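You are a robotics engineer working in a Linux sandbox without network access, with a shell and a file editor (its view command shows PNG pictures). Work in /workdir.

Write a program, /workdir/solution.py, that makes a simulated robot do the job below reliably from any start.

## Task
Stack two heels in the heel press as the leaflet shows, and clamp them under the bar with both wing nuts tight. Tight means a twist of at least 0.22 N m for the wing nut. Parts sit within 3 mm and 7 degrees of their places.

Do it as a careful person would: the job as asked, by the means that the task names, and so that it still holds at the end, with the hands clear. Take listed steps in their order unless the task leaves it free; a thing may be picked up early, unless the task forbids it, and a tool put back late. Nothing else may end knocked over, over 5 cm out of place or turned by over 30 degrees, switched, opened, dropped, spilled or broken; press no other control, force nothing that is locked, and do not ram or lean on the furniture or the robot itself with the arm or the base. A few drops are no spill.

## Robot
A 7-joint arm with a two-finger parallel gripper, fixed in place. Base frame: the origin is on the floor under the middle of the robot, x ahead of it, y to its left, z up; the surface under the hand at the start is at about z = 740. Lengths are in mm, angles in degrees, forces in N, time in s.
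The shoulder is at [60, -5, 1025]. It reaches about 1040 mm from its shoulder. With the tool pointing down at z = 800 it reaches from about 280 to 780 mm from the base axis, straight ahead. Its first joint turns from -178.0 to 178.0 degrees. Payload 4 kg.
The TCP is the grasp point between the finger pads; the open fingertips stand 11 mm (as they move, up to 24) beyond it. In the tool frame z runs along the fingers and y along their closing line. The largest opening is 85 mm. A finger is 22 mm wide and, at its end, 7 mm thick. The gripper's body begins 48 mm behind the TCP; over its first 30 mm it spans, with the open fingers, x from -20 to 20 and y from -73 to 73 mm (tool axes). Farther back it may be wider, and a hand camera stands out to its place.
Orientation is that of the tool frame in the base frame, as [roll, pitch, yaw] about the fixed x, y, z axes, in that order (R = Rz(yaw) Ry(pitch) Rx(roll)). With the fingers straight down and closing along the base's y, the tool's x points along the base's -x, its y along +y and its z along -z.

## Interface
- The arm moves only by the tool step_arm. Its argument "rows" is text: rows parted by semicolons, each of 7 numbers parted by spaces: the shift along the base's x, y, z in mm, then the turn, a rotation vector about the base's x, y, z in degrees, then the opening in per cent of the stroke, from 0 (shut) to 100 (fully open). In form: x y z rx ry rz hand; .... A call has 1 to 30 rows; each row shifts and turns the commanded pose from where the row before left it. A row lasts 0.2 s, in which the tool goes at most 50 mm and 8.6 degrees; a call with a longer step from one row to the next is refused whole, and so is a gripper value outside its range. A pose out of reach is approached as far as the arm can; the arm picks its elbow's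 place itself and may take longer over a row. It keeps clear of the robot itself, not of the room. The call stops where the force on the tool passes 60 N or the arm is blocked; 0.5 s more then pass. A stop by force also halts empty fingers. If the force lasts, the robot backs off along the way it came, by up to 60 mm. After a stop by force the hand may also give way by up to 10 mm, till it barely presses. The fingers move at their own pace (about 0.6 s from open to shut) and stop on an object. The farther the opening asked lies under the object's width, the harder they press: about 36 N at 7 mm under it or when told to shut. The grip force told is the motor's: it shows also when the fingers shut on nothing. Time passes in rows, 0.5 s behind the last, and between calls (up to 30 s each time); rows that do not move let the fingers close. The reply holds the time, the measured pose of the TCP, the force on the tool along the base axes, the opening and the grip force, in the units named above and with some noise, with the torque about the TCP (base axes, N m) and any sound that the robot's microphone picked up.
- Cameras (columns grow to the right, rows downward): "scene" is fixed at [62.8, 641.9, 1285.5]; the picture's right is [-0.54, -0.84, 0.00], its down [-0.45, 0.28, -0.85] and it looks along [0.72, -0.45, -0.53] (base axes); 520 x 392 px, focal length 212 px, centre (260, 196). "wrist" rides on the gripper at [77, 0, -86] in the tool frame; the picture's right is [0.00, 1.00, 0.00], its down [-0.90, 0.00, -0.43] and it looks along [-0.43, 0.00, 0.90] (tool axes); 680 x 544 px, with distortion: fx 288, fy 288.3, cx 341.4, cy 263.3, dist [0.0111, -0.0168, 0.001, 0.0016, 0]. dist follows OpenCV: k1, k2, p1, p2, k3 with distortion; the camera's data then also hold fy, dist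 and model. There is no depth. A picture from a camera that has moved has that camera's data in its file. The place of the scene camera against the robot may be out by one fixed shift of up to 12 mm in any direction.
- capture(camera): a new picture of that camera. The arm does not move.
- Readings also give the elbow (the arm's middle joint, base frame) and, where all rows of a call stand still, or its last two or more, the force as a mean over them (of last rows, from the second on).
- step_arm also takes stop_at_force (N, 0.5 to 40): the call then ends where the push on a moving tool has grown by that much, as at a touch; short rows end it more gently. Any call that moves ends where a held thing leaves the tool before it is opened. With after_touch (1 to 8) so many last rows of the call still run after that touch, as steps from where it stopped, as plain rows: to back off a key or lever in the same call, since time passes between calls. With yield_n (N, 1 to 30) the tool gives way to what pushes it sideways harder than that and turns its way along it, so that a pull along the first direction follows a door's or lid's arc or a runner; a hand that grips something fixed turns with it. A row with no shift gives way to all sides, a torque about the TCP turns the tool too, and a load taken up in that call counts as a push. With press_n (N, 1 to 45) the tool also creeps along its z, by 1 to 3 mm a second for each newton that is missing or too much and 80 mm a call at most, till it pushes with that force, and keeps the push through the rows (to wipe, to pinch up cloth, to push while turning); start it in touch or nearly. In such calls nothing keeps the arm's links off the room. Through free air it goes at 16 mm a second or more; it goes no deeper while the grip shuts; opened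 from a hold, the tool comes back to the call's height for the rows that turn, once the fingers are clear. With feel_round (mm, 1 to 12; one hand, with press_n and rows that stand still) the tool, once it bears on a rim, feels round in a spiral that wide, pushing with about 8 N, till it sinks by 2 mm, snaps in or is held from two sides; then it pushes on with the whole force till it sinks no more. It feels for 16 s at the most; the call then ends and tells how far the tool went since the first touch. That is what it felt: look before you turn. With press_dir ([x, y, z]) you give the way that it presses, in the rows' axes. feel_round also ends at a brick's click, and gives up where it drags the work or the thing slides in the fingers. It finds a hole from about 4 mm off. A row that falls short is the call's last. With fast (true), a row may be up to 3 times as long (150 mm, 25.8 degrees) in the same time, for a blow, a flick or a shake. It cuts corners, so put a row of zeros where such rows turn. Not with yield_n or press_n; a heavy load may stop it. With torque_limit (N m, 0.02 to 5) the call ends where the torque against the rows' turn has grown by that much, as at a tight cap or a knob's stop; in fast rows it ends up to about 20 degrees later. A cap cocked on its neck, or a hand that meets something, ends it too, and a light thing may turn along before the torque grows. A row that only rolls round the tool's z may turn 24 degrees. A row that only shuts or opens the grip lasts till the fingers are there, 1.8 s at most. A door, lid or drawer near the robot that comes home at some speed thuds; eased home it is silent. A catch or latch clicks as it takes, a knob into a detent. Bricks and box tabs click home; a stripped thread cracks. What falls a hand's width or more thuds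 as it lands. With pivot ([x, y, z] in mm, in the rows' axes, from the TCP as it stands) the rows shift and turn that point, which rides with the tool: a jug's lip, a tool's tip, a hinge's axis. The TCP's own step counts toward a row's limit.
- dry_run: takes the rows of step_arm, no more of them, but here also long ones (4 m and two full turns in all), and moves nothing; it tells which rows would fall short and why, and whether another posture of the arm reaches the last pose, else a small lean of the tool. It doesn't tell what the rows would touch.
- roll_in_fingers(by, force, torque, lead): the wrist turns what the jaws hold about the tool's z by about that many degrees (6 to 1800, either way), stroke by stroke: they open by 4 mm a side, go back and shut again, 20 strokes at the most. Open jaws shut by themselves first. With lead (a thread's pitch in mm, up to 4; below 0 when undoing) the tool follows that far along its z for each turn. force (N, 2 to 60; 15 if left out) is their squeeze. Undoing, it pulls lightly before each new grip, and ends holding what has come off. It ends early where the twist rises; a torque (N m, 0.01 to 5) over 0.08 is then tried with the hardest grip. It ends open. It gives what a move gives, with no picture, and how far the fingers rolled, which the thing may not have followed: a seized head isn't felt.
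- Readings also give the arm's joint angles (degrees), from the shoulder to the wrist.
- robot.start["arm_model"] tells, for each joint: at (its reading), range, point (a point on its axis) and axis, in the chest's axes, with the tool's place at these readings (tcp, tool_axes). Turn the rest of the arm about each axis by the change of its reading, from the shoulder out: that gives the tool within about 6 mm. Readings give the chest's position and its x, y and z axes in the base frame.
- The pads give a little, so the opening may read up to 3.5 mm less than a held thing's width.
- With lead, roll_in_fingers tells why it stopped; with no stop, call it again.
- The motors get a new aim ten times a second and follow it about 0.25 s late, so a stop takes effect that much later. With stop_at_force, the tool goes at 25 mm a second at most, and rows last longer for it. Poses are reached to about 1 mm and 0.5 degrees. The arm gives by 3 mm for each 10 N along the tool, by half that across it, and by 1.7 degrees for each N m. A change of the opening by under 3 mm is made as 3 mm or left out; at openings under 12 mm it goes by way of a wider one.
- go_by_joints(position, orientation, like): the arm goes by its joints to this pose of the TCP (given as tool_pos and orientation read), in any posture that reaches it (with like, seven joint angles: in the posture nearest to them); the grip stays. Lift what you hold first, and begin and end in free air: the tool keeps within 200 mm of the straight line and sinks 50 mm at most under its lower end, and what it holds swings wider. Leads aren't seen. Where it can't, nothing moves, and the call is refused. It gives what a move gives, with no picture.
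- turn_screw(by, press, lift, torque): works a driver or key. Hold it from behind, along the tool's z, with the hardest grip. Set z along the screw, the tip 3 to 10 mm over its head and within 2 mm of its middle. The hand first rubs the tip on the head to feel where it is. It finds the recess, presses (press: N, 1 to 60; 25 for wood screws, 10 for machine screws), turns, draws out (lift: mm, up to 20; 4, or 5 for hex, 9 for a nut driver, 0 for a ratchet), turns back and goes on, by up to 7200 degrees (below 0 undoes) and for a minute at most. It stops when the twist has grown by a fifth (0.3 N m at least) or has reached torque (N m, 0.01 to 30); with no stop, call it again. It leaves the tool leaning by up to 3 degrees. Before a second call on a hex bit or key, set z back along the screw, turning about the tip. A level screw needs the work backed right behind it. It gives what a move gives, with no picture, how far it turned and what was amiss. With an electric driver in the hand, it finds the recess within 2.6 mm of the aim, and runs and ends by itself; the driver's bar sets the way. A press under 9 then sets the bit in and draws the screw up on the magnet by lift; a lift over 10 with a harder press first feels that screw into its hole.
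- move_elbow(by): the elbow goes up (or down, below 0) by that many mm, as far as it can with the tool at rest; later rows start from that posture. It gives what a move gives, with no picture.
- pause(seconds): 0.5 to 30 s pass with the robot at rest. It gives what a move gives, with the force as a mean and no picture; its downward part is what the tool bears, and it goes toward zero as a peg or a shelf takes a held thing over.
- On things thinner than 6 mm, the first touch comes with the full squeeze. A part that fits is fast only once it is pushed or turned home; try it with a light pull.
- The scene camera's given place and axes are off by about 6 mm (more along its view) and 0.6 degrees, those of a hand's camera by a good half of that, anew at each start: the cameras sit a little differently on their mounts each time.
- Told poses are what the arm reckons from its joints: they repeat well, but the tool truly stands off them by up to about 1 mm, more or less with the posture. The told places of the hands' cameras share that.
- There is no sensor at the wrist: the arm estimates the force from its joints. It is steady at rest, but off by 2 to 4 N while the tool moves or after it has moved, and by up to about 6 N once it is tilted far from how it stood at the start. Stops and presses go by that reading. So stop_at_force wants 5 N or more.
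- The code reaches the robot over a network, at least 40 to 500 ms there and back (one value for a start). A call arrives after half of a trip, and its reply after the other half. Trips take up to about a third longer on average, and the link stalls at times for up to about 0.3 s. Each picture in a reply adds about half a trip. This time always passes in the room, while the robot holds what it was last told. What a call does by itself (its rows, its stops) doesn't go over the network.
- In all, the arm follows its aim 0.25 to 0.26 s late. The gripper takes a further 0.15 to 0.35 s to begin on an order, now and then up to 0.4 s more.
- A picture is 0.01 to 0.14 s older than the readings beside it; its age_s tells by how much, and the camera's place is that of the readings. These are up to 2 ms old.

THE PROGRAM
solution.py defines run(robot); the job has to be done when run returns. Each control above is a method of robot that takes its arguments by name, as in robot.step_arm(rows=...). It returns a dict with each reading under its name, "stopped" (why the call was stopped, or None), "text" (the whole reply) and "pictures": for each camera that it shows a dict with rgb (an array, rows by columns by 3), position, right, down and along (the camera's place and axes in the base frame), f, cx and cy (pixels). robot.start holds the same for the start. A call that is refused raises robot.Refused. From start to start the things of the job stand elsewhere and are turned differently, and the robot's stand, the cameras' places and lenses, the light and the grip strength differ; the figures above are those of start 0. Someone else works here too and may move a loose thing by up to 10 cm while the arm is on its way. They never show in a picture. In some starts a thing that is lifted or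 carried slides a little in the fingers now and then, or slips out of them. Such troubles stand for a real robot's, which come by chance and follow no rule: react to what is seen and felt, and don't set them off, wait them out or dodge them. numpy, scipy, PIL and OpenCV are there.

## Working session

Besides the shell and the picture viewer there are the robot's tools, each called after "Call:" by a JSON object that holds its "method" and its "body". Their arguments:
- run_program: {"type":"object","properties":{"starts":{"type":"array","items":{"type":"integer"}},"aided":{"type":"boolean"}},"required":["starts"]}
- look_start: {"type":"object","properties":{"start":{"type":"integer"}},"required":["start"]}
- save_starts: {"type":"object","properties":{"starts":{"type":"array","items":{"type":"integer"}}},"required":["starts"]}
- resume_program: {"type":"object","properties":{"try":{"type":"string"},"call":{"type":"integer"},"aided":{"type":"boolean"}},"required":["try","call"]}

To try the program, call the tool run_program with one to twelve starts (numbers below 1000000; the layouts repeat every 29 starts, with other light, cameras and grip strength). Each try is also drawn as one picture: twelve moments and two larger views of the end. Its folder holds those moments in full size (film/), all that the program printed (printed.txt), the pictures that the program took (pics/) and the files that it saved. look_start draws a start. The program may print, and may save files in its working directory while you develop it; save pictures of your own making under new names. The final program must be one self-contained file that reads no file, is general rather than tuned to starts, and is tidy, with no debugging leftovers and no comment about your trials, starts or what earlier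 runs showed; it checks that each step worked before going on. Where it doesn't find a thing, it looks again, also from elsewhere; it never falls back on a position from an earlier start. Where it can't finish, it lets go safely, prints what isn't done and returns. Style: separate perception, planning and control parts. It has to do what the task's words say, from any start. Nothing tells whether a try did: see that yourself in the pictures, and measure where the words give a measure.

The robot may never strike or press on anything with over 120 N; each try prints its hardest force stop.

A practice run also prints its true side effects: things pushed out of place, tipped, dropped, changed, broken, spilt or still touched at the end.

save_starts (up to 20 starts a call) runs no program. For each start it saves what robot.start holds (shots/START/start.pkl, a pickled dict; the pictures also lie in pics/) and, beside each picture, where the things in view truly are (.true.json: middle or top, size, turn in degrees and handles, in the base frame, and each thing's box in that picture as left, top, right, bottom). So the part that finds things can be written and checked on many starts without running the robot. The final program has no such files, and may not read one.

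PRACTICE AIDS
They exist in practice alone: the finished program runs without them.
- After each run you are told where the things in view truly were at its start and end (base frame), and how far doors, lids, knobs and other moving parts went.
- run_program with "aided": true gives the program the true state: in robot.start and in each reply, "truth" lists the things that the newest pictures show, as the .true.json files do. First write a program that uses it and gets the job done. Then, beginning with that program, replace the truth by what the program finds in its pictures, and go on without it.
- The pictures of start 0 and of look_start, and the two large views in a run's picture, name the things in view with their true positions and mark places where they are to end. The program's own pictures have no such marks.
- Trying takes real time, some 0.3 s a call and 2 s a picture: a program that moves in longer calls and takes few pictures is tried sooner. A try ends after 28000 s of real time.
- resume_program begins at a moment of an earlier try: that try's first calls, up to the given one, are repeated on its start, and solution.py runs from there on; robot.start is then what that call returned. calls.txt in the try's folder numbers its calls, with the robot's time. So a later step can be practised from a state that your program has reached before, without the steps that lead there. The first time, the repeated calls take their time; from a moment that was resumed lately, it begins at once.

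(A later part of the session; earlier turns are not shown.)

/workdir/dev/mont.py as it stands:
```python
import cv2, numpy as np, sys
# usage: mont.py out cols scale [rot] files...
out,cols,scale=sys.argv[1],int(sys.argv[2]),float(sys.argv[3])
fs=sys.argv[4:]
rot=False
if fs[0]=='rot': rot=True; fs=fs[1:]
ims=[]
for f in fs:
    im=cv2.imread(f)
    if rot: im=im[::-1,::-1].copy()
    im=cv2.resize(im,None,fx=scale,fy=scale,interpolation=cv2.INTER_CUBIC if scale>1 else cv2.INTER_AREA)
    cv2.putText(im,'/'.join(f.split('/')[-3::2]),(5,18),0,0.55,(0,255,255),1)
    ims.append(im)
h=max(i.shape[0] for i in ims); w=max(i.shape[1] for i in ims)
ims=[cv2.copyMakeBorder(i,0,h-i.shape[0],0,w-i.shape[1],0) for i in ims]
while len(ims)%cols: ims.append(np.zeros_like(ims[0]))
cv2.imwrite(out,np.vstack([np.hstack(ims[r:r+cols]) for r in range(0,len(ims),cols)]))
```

View /tmp/a.png

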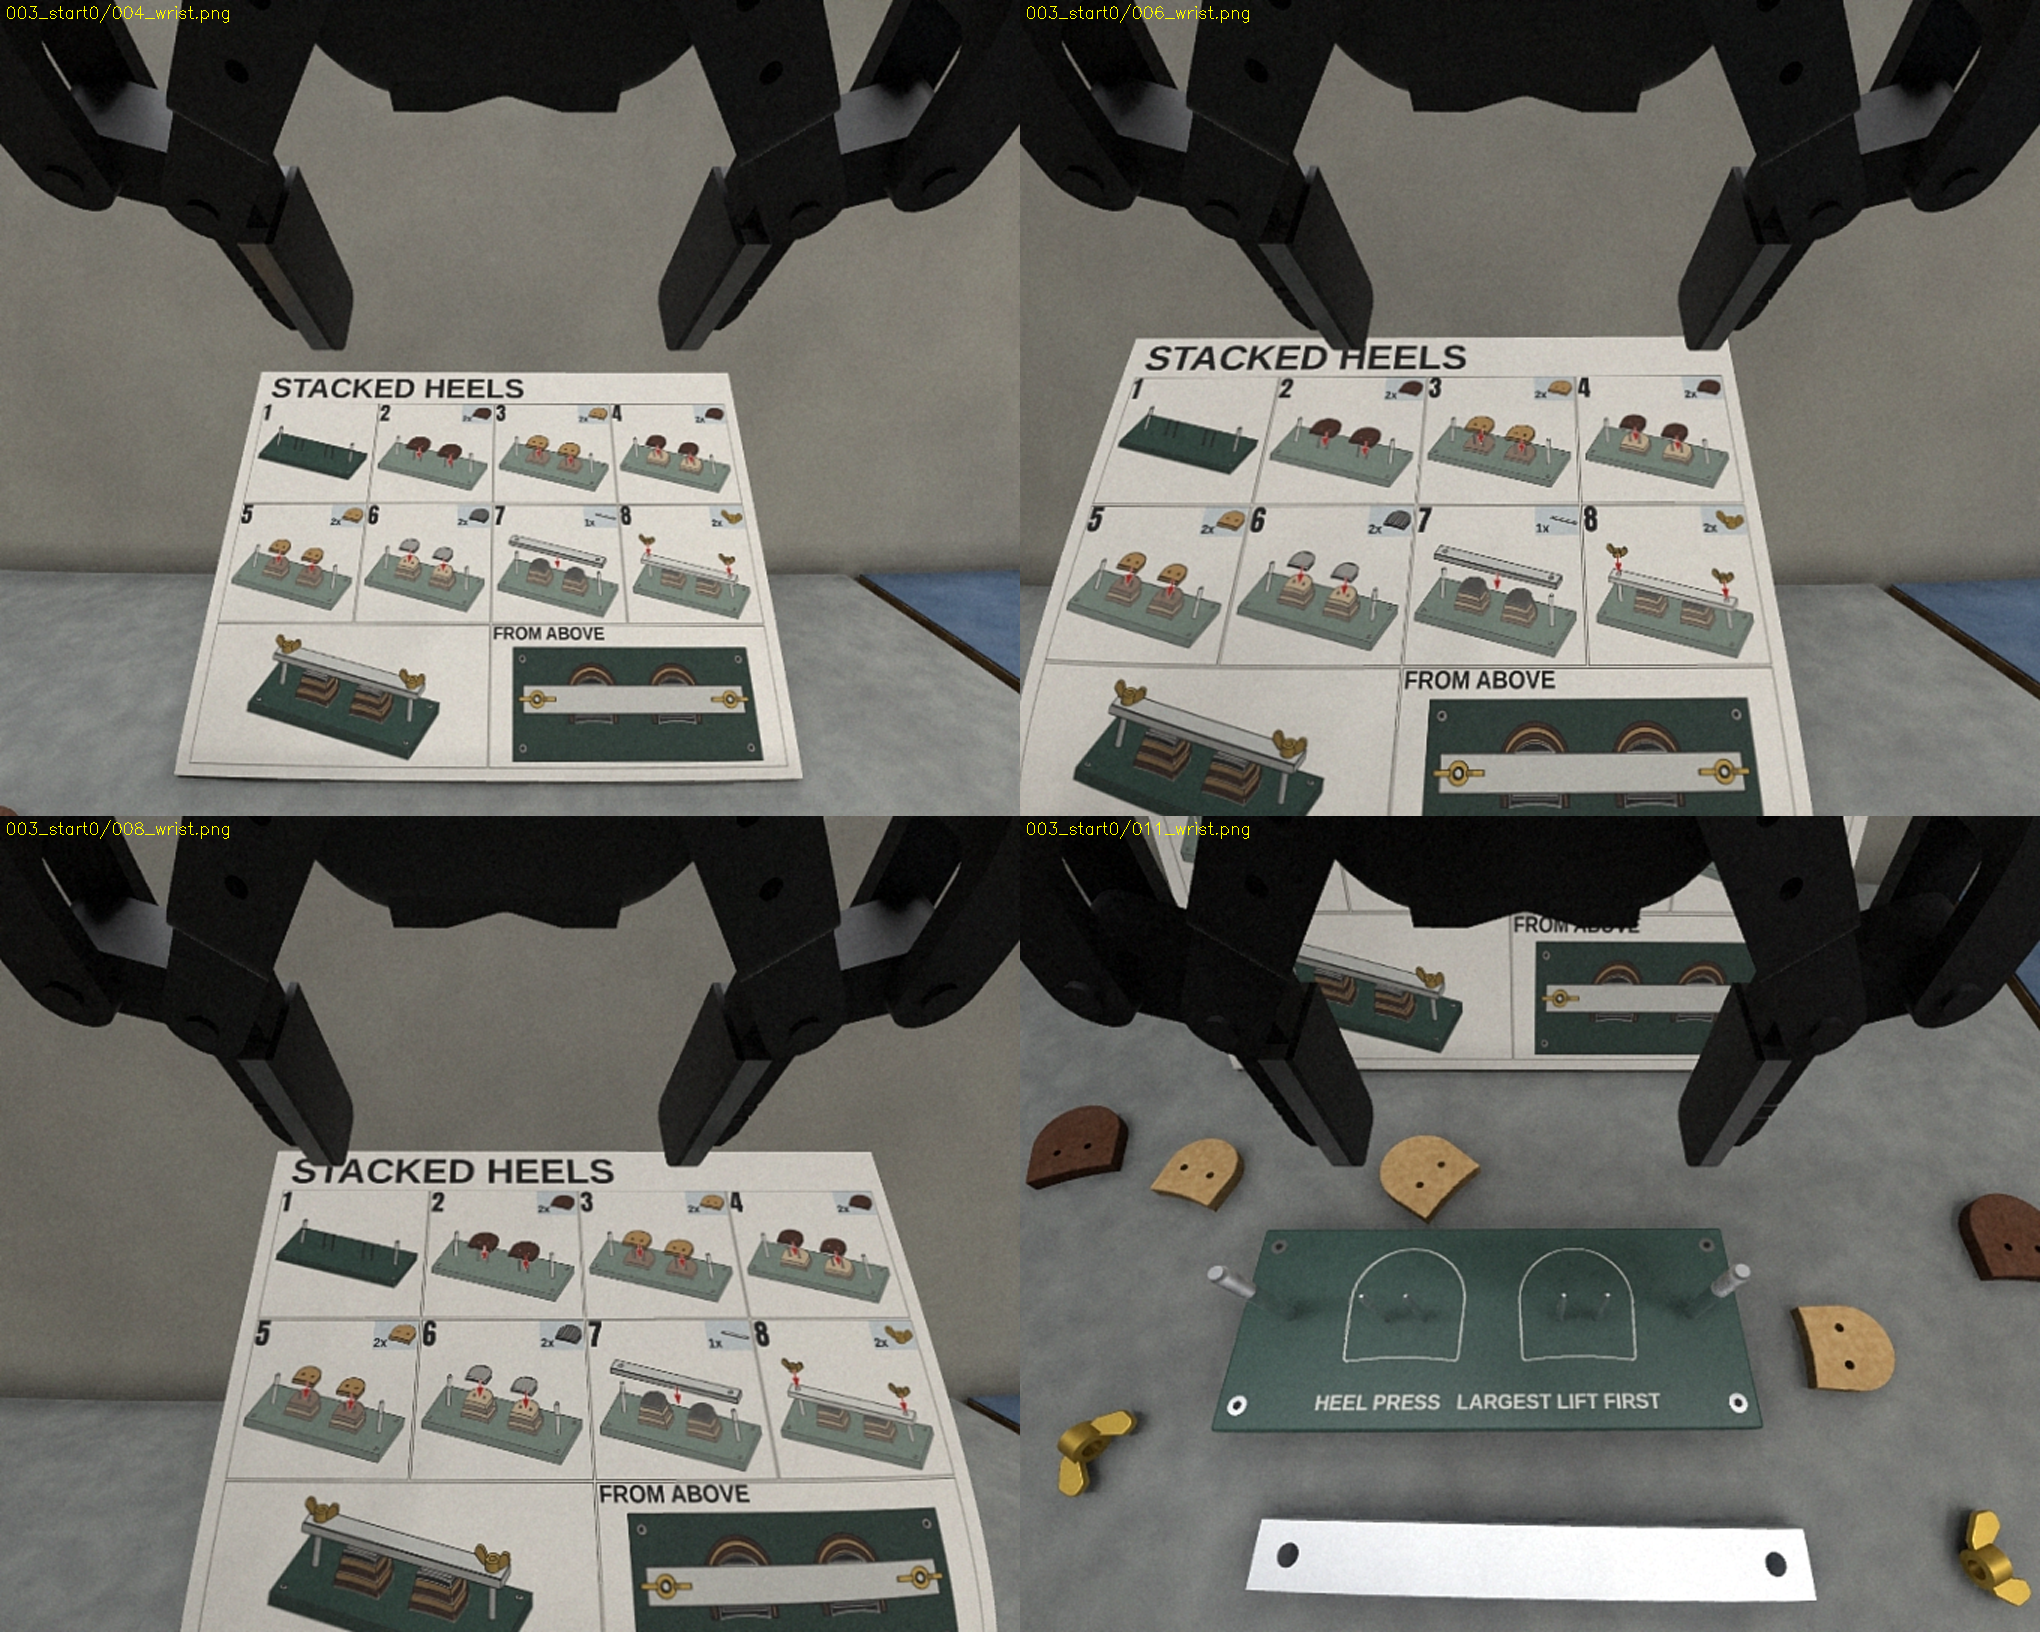

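View /tmp/b.png

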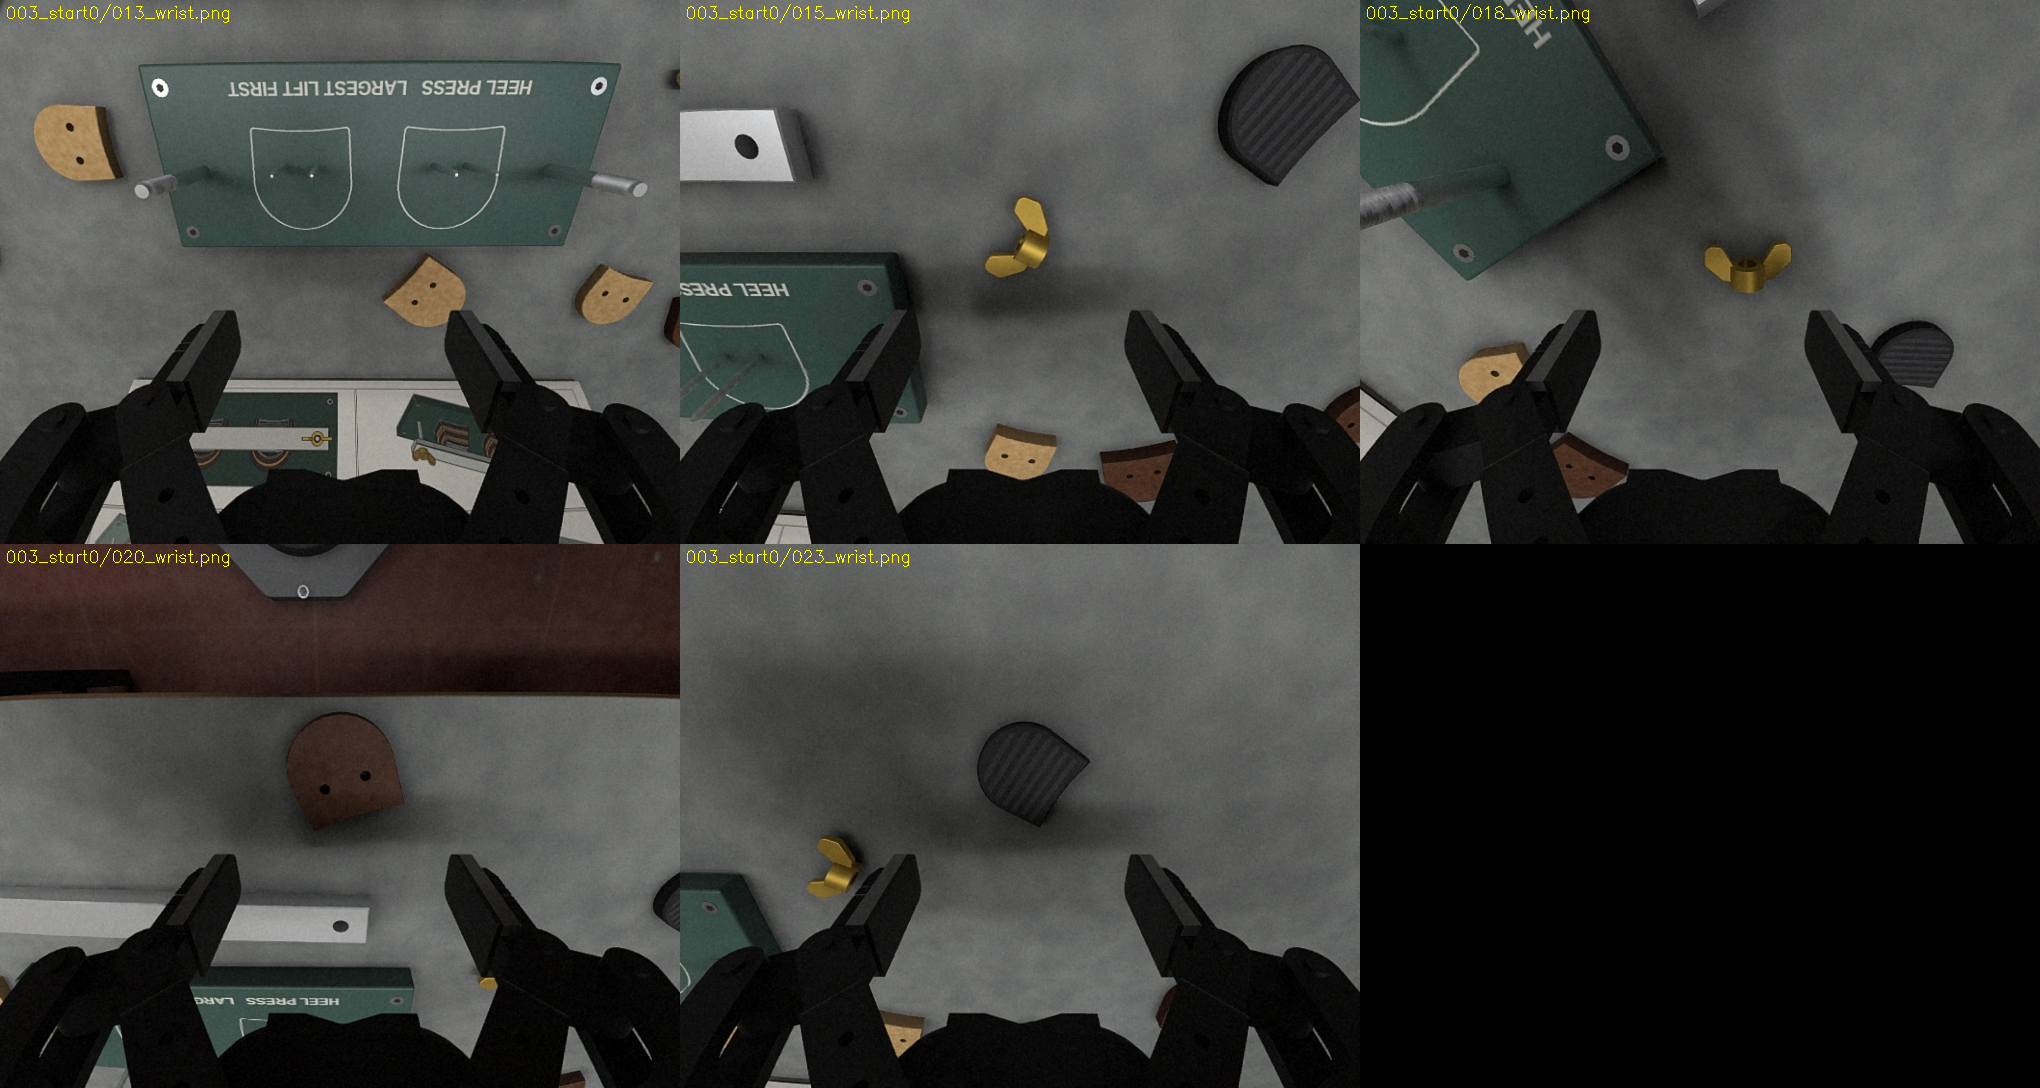

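```bash
cd /workdir; python3 - <<'E'
import cv2, numpy as np
a=cv2.imread('runs/003_start0/pics/008_wrist.png')[::-1,::-1]
b=cv2.imread('runs/003_start0/pics/006_wrist.png')[::-1,::-1]
x=cv2.resize(a[330:544,120:670],None,fx=3.5,fy=3.5,interpolation=cv2.INTER_CUBIC)
y=cv2.resize(b[330:544,0:550],None,fx=3.5,fy=3.5,interpolation=cv2.INTER_CUBIC)
cv2.imwrite('/tmp/a.png',np.vstack([x,y]))
c=cv2.imread('runs/003_start0/pics/013_wrist.png')
d=cv2.imread('runs/003_start0/pics/018_wrist.png')
e=cv2.imread('runs/003_start0/pics/015_wrist.png')
x=cv2.resize(c[50:260,120:660],None,fx=3.5,fy=3.5,interpolation=cv2.INTER_CUBIC)
y=np.hstack([cv2.resize(d[215:320,330:450],(945,827),interpolation=cv2.INTER_CUBIC),cv2.resize(e[185:290,280:400],(945,827),interpolation=cv2.INTER_CUBIC)])
cv2.imwrite('/tmp/b.png',np.vstack([x,y]))
E
```

```text
(no output)
```

View /tmp/a.png

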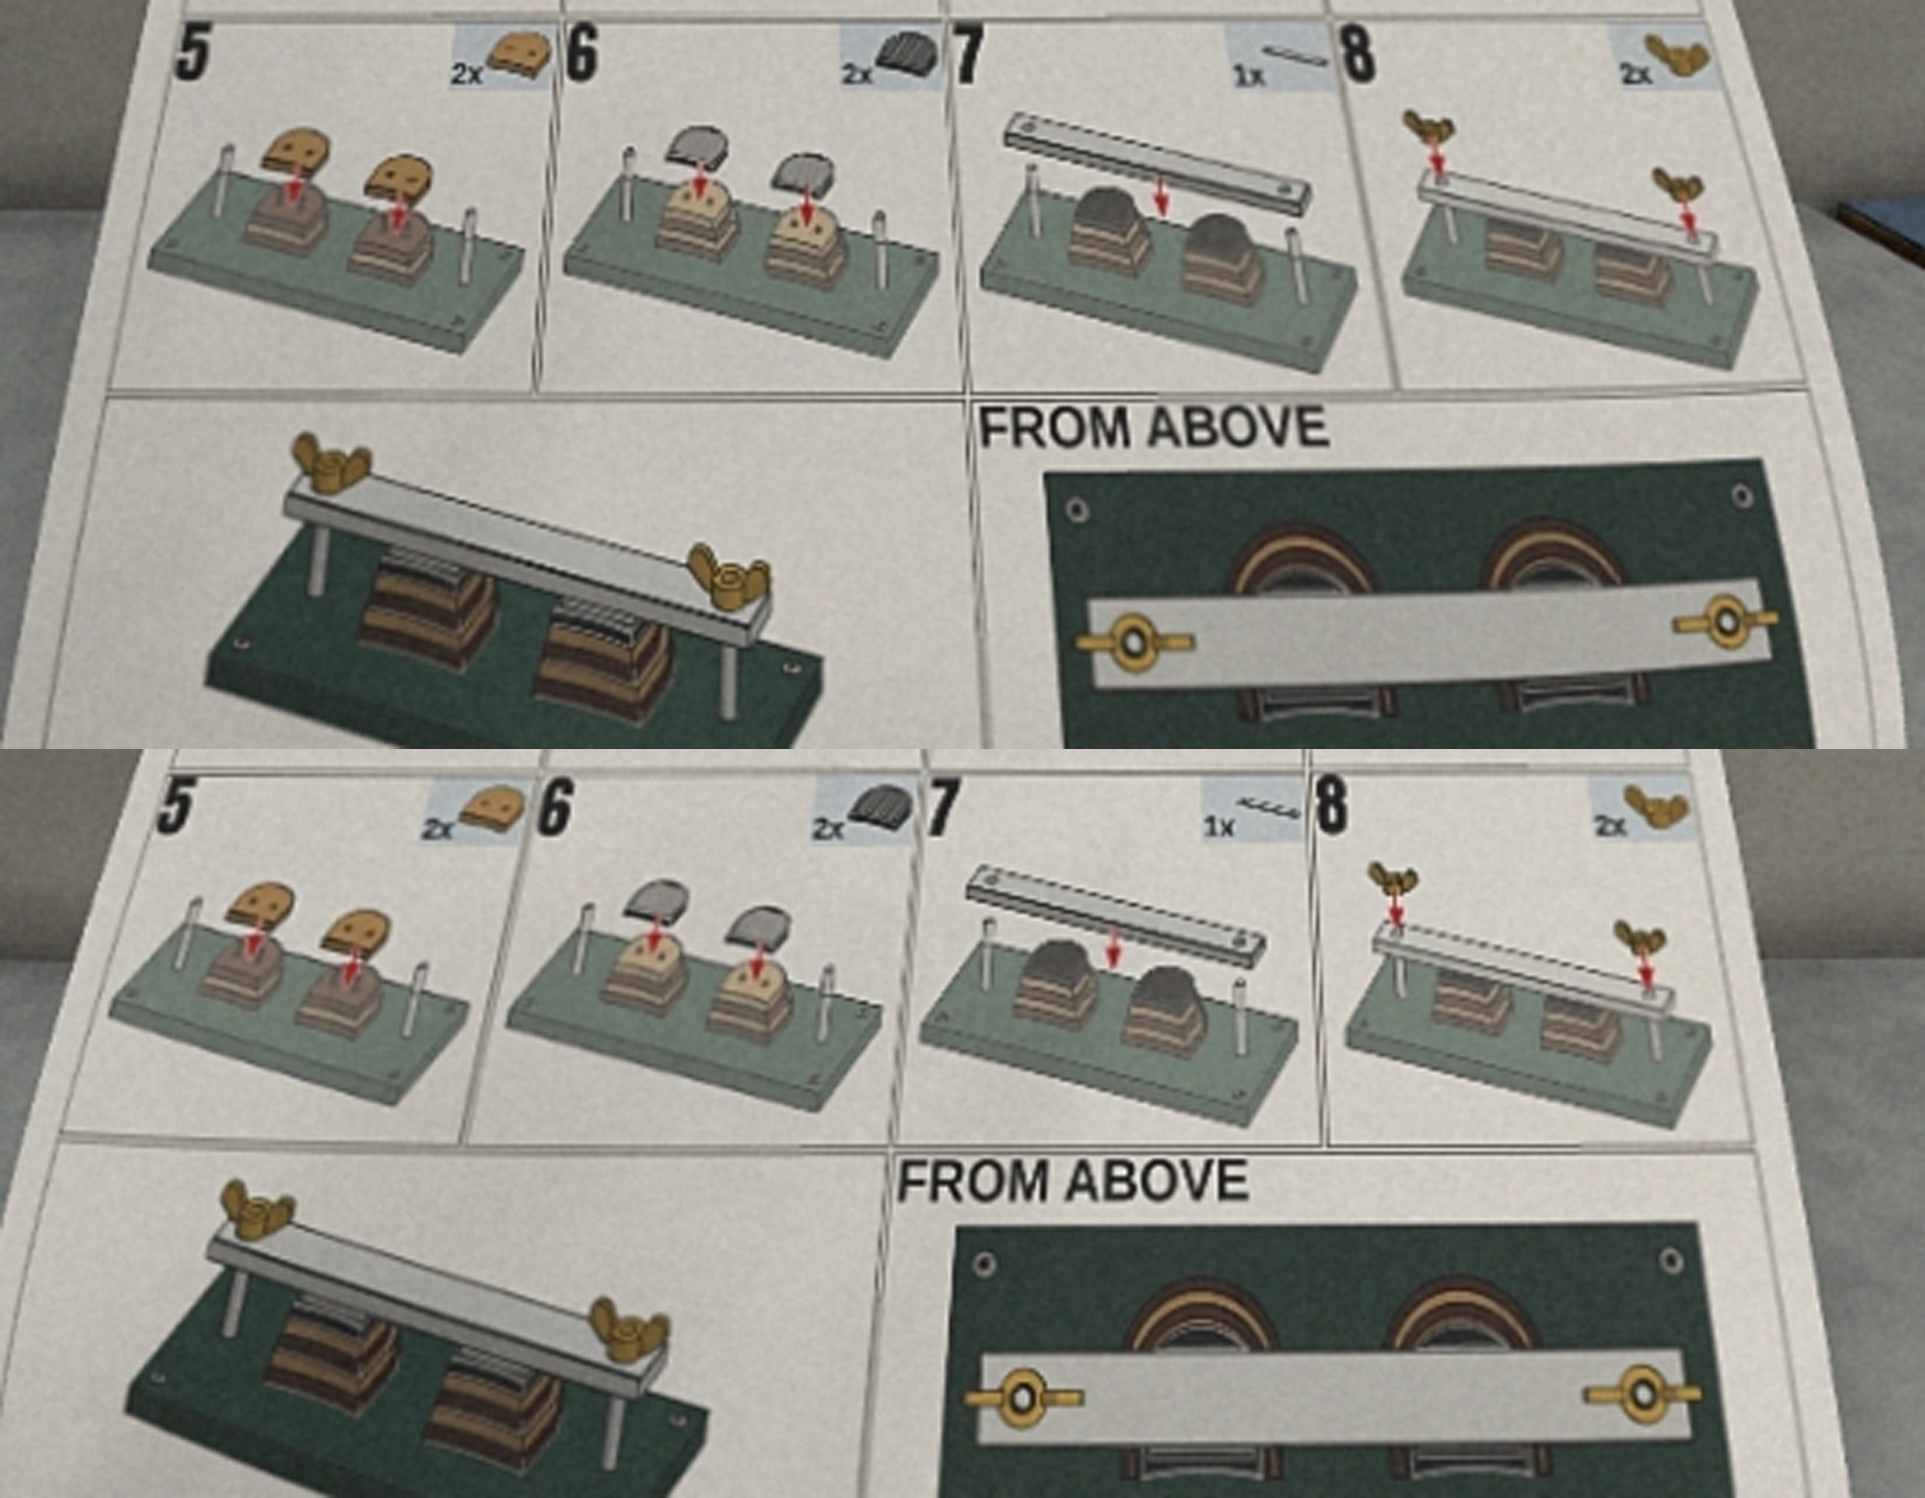

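View /tmp/b.png

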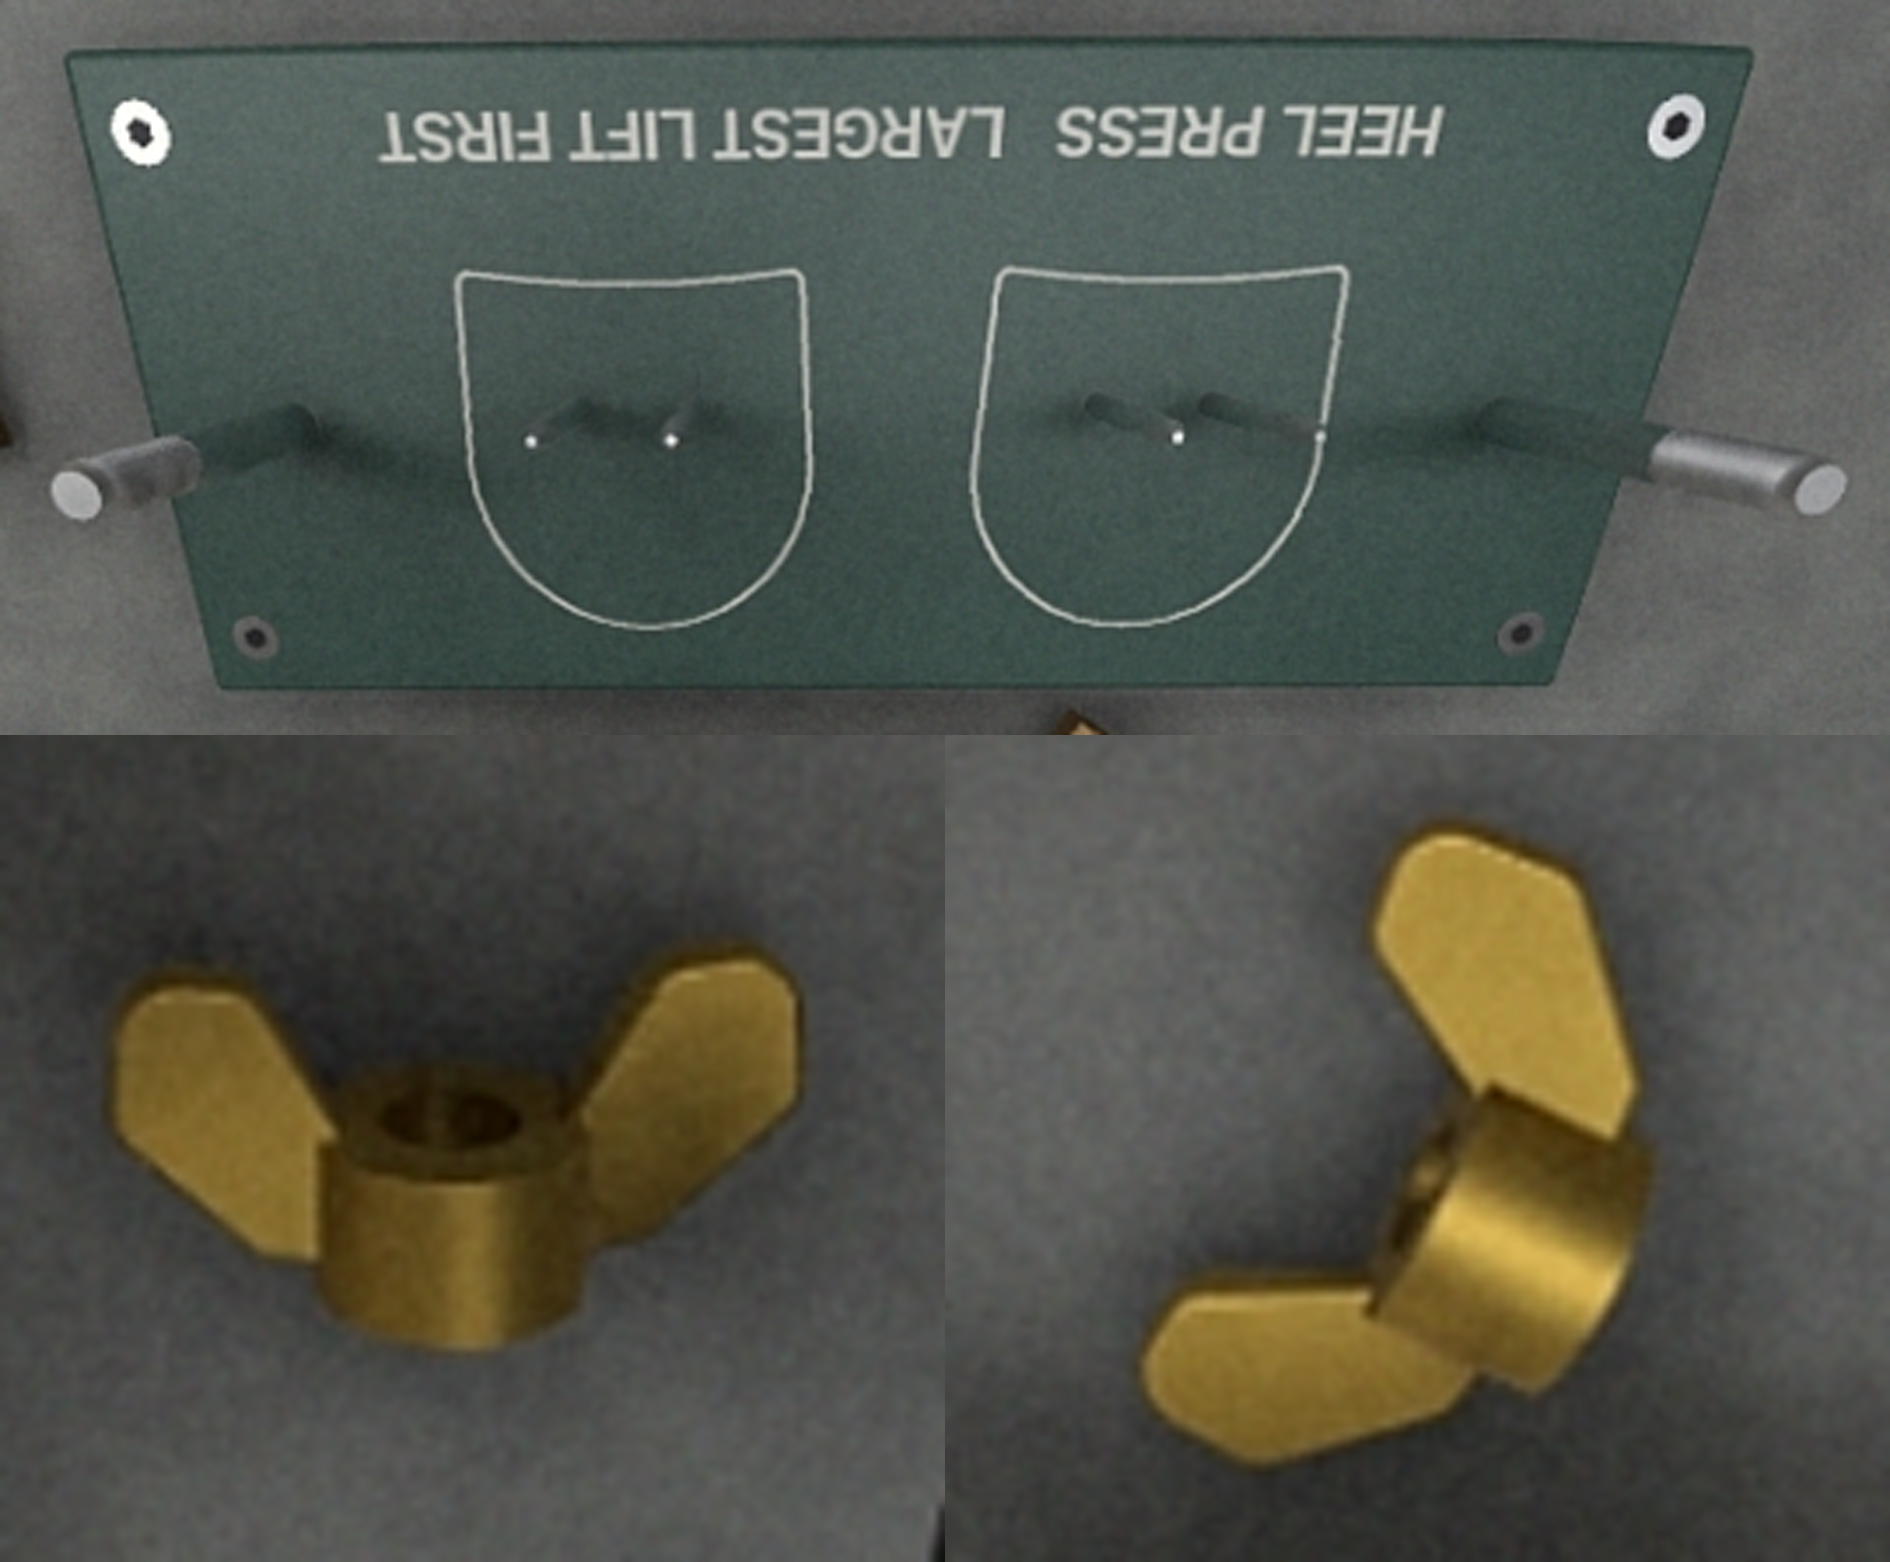

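```bash
cd /workdir
cat > dev/lib1.py <<'E'
import numpy as np, cv2, pickle
from scipy.spatial.transform import Rotation as Rot
from scipy.optimize import least_squares
def Rz(a): return Rot.from_euler('z',a,degrees=True).as_matrix()
def Ry(a): return Rot.from_euler('y',a,degrees=True).as_matrix()
def Rof(o): return Rot.from_euler('xyz',o,degrees=True).as_matrix()
def toolR(heading,tilt=0):
    "camera side points to heading; tilt>0 : fingers swing toward camera side (camera goes up)"
    return Rz(heading)@Ry(-tilt)@np.diag([1.,-1,-1])
class Kin:
    def __init__(s,start):
        m=start['arm_model']; c=np.array(start['chest position'])
        s.q0=np.array(m['at']); s.lim=np.array(m['range']); s.pt=np.array(m['point'])+c
        s.ax=np.array(m['axis']); s.ax/=np.linalg.norm(s.ax,axis=1)[:,None]
        s.p0=np.array(m['tcp'])+c; s.R0=np.array(m['tool_axes']).T
    def fk(s,q):
        R=np.eye(3); t=np.zeros(3); P=[];A=[]
        for i in range(7):
            P.append(R@s.pt[i]+t); A.append(R@s.ax[i])
            Ri=cv2.Rodrigues(s.ax[i]*np.radians(q[i]-s.q0[i]))[0]
            t=t+R@(s.pt[i]-Ri@s.pt[i]); R=R@Ri
        return R@s.p0+t,R@s.R0,np.array(P),np.array(A)
    def ik(s,p,R,j7sign=0):
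        az=np.degrees(np.arctan2(p[1],p[0]-60)); best=None
        for j7 in (-120,0,120):
            def f(q):
                pp,RR,P,A=s.fk(q)
                over=np.maximum(0,q-(s.lim[:,1]-15))+np.maximum(0,s.lim[:,0]+15-q)
                return np.r_[pp-p,300*Rot.from_matrix(RR@R.T).as_rotvec(),0.02*q[2],0.005*q[4],0.3*over]
            r=least_squares(f,[az,40,0,70,0,70,j7],max_nfev=60)
            if best is None or r.cost<best.cost: best=r
        return best.x,np.linalg.norm(best.fun[:6])
class Arm:
    def __init__(s,robot):
        s.r=robot; s.last=robot.start; s.hand=100; s.kin=Kin(robot.start) if 'arm_model' in robot.start else None
    @property
    def p(s): return np.array(s.last['tool_pos'],float)
    @property
    def R(s): return Rof(s.last['orientation'])
    def go(s,p,R=None,hand=None,step=40,turn=8,**kw):
        if hand is not None: s.hand=hand
        d=np.array(p,float)-s.p
        rv=np.zeros(3) if R is None else Rot.from_matrix(R@s.R.T).as_rotvec(degrees=True)
        n=int(max(1,np.ceil(np.linalg.norm(d)/step),np.ceil(np.linalg.norm(rv)/turn)))
        row=' '.join('%.3f'%v for v in [*(d/n),*(rv/n),s.hand])
        while n>0:
            k=min(n,30); n-=k
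            s.last=s.r.step_arm(rows=';'.join([row]*k),**kw)
        return s.last
    def jump(s,p,R):
        q,e=s.kin.ik(np.array(p,float),R)
        s.last=s.r.go_by_joints(position=list(map(float,p)),orientation=Rot.from_matrix(R).as_euler('xyz',degrees=True).tolist(),like=q.tolist())
        print('jump',np.round(q,1),round(e,2),'->',s.last['joint angles'],s.last['tool_pos'],s.last['clock'])
    def pic(s):
        return s.r.capture(camera='wrist')['pictures']['wrist']
    def say(s,t=''):
        l=s.last; print(t,l['clock'],l['tool_pos'],l['orientation'],l['wrist_force'],l['ft_torque'],l['gripper_width'],l['gripper_force'],l['joint angles'],l['stopped'])
E
python3 - <<'E'
exec(open('/workdir/dev/lib1.py').read())
k=Kin(pickle.load(open('/workdir/shots/0/start.pkl','rb')))
for q,p in (([1.4, 71.8, -72.6, 78.0, 68.2, 77.4, 105.8],[539.9, 298.6, 791.2]),([-0.8, 19.3, 3.5, 111.6, 33.8, -7.1, 148.0],[690.5, -21.7, 1039.1]),([-10.8, 76.2, -79.6, 77.8, 74.2, 82.9, 175.0],[589.9, 197.8, 789.5])):
    print(k.fk(q)[0]-p)
print(np.round(k.fk(np.zeros(7))[2],1),np.round(k.fk(np.zeros(7))[3],2),k.fk(np.zeros(7))[:2])
for h in (0,90,150,180): print(h,k.ik(np.array([635,-20,850.]),toolR(h)))
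E
cat dev/lib1.py > solution.py; cat >> solution.py <<'E'
def run(robot):
    a=Arm(robot)
    print(robot.start.get('truth'))
    a.go([500,0,1000],toolR(180)); a.say()
    a.jump([500,0,1000],toolR(0))
    log=[]
    for p,h,t in (([590,-20,900],0,0),([590,-20,860],0,0),([590,-80,860],-30,0),([590,40,860],30,0),([635,-20,880],90,0),([635,-20,880],0,0),([635,-20,880],-90,0),([590,-20,880],0,20),([635,-60,870],-90,-20),([635,-20,870],-150,-10),([600,-20,870],-90,0),([600,-20,870],0,0),([600,-20,870],90,0),([640,-20,870],150,0),([640,-20,870],180,0),([600,-20,860],180,-30),([600,-80,850],180,-35)):
        a.go(p,toolR(h,t)); a.say('a')
        a.go(p,toolR(h,t)); a.say('b')
        c=a.pic(); log.append((a.last,c))
    pickle.dump(log,open('views.pkl','wb'))
    for d in (0.3,0.3,0.3,-0.3,-0.3,-0.3,0,0):
        a.last=robot.step_arm(rows=f'{d} {d} 0 0 0 0 100'); a.say(d)
    print(robot.capture(camera='wrist'))
E
```

```text
[0.26360902 0.22478282 0.14598917]
[-0.36166632 -0.54918925 -0.54943404]
[-0.33406469  0.19143422  0.33215488]
[[ 5.9900e+01  0.0000e+00  8.9640e+02]
 [ 5.9900e+01 -5.4000e+00  1.0248e+03]
 [ 5.9900e+01 -1.1800e+01  1.2352e+03]
 [ 5.9900e+01 -5.3000e+00  1.4455e+03]
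 [ 5.9900e+01  1.0000e+00  1.6540e+03]
 [ 5.9900e+01  1.1000e+00  1.7599e+03]
 [ 5.9900e+01  1.3000e+00  1.9274e+03]] [[ 0.  0.  1.]
 [-0.  1.  0.]
 [ 0.  0. -1.]
 [-0.  1.  0.]
 [-0.  0. -1.]
 [-0.  1.  0.]
 [-0.  0. -1.]] (array([5.99611244e+01, 1.32213775e+00, 2.06937087e+03]), array([[-1.00000004e+00,  6.94807308e-05,  8.15787409e-05],
       [-6.94619847e-05, -9.99999998e-01, -1.37909344e-04],
       [ 8.15591621e-05, -1.37945006e-04,  1.00000004e+00]]))
0 (array([-2.13073388e+00,  4.61005286e+01,  1.26504901e-04,  7.38695161e+01,
        2.43335619e-03,  6.00252819e+01,  2.13226697e+00]), np.float64(1.3412738204342223e-08))
90 (array([-2.12376913e+00,  4.60949219e+01,  1.26550114e-04,  7.38813638e+01,
        2.43429317e-03,  6.00190414e+01,  9.21253009e+01]), np.float64(1.3418410988181875e-08))
150 (array([-2.12561054e+00,  4.60880188e+01,  1.26555258e-04,  7.38959508e+01,
        2.43449547e-03,  6.00113568e+01,  1.52127141e+02]), np.float64(1.3420378889417253e-08))
180 (array([  13.69504287,   48.36944159,   30.75246065,   74.75947026,
        -25.26433356,   63.5631003 , -160.25792763]), np.float64(0.006988984508354007))
```

Call:
{"method": "run_program", "body": {"starts": [0], "aided": true}}

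```text
start 0: the program ran to its end; ended at 71 s after 62 calls; force stops 0; side effects: none; picture: runs/004_start0/film.png
truly, at the start (base frame, mm): largest heel lift middle [755.0, 289.0, 744.0], turned -75.0 degrees; large heel lift middle [475.0, -363.0, 744.0], turned 86.0 degrees; medium heel lift middle [691.0, 431.0, 744.0], turned 84.0 degrees; small heel lift middle [613.0, -195.0, 744.0], turned 178.0 degrees; rubber heel tip middle [509.0, 300.0, 744.0], turned 147.0 degrees; largest heel lift middle [680.0, -324.0, 744.0], turned -94.0 degrees; large heel lift middle [729.0, 49.0, 744.0], turned -38.0 degrees; medium heel lift middle [429.0, 87.0, 744.0], turned 110.0 degrees; small heel lift middle [730.0, 194.0, 744.0], turned -107.0 degrees; rubber heel tip middle [438.0, -269.0, 744.0], turned -138.0 degrees; press bar middle [519.0, -21.0, 746.0], turned -91.0 degrees; wing nut middle [564.0, 197.0, 748.0], turned -27.0 degrees; wing nut middle [512.0, -236.0, 748.0], turned 14.0 degrees
truly, at the end (base frame, mm): largest heel lift middle [755.0, 289.0, 744.0], turned -75.0 degrees; large heel lift middle [475.0, -363.0, 744.0], turned 86.0 degrees; medium heel lift middle [691.0, 431.0, 744.0], turned 84.0 degrees; small heel lift middle [613.0, -195.0, 744.0], turned 178.0 degrees; rubber heel tip middle [509.0, 300.0, 744.0], turned 147.0 degrees; largest heel lift middle [680.0, -324.0, 744.0], turned -94.0 degrees; large heel lift middle [729.0, 49.0, 744.0], turned -38.0 degrees; medium heel lift middle [429.0, 87.0, 744.0], turned 110.0 degrees; small heel lift middle [730.0, 194.0, 744.0], turned -107.0 degrees; rubber heel tip middle [438.0, -269.0, 744.0], turned -138.0 degrees; press bar middle [519.0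, -21.0, 746.0], turned -91.0 degrees; heel leaflet middle [917.0, -10.0, 873.0], turned -90.0 degrees
, 'size': [44.0, 45.0, 8.0], 'yaw': 147.0, 'tilt': 0, 'foot_top_z': [740.0, 748.0]}, {'name': 'largest heel lift', 'centre': [680.0, -324.0, 744.0], 'size': [58.0, 59.0, 9.0], 'yaw': -94.0, 'tilt': 0, 'foot_top_z': [740.0, 749.0]}, {'name': 'large heel lift', 'centre': [729.0, 49.0, 744.0], 'size': [54.0, 55.0, 9.0], 'yaw': -38.0, 'tilt': 0, 'foot_top_z': [740.0, 749.0]}, {'name': 'medium heel lift', 'centre': [429.0, 87.0, 744.0], 'size': [50.0, 51.0, 9.0], 'yaw': 110.0, 'tilt': 0, 'foot_top_z': [740.0, 749.0]}, {'name': 'small heel lift', 'centre': [730.0, 194.0, 744.0], 'size': [46.0, 47.0, 9.0], 'yaw': -107.0, 'tilt': 0, 'foot_top_z': [740.0, 749.0]}, {'name': 'rubber heel tip', 'centre': [438.0, -269.0, 744.0], 'size': [44.0, 45.0, 8.0], 'yaw': -138.0, 'tilt': 0, 'foot_top_z': [740.0, 748.0]}, {'name': 'press bar', 'centre': [519.0, -21.0, 746.0], 'size': [248.0, 28.0, 12.0], 'yaw': -91.0, 'tilt': 0, 'foot_top_z': [740.0, 752.0]}, {'name': 'heel leaflet', 'centre': [917.0, -10.0, 873.0], 'size': [420.0, 193.0, 265.0], 'yaw': -90.0, 'tilt': 0, 'foot_top_z': [740.0, 1005.0]}], 'pictures': {'wrist': {'position': array([487.8, -80.6, 876.1]), 'right': array([ 1.0e-04,  1.0e+00, -1.1e-03]), 'down': array([0.4944, 0.001 , 0.8692]), 'along': array([ 8.692e-01, -7.000e-04, -4.944e-01]), 'f': 288.0, 'cx': 341.4, 'cy': 263.3, 'fy': 288.3, 'dist': array([ 0.0111, -0.0168,  0.001 ,  0.0016,  0.    ]), 'model': 'radial', 'age_s': 0.096, 'rgb': array([[[131, 136, 126],
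        [132, 134, 127],
        [135, 136, 131],
        ...,
        [187, 190, 194],
        [195, 195, 201],
        [193, 192, 195]],

       [[139, 143, 135],
        [136, 137, 132],
        [136, 138, 134],
        ...,
        [189, 192, 193],
        [192, 195, 195],
        [194, 195, 194]],

       [[131, 135, 130],
        [139, 139, 137],
        [137, 140, 135],
        ...,
        [188, 191, 191],
        [188, 193, 193],
        [188, 191, 190]],

       ...,

       [[ 19,  18,  18],
        [ 19,  18,  16],
        [ 20,  19,  16],
        ...,
        [ 15,  15,  13],
        [ 13,  13,  10],
        [ 15,  14,  13]],

       [[ 17,  15,  15],
        [ 20,  18,  16],
        [ 23,  21,  18],
        ...,
        [ 13,  14,  12],
        [ 11,  11,   9],
        [ 20,  19,  18]],

       [[ 16,  13,  14],
        [ 20,  17,  17],
        [ 21,  17,  15],
        ...,
        [ 18,  18,  16],
        [ 14,  15,  11],
        [ 22,  19,  18]]], shape=(544, 680, 3), dtype=uint8)}}}
```

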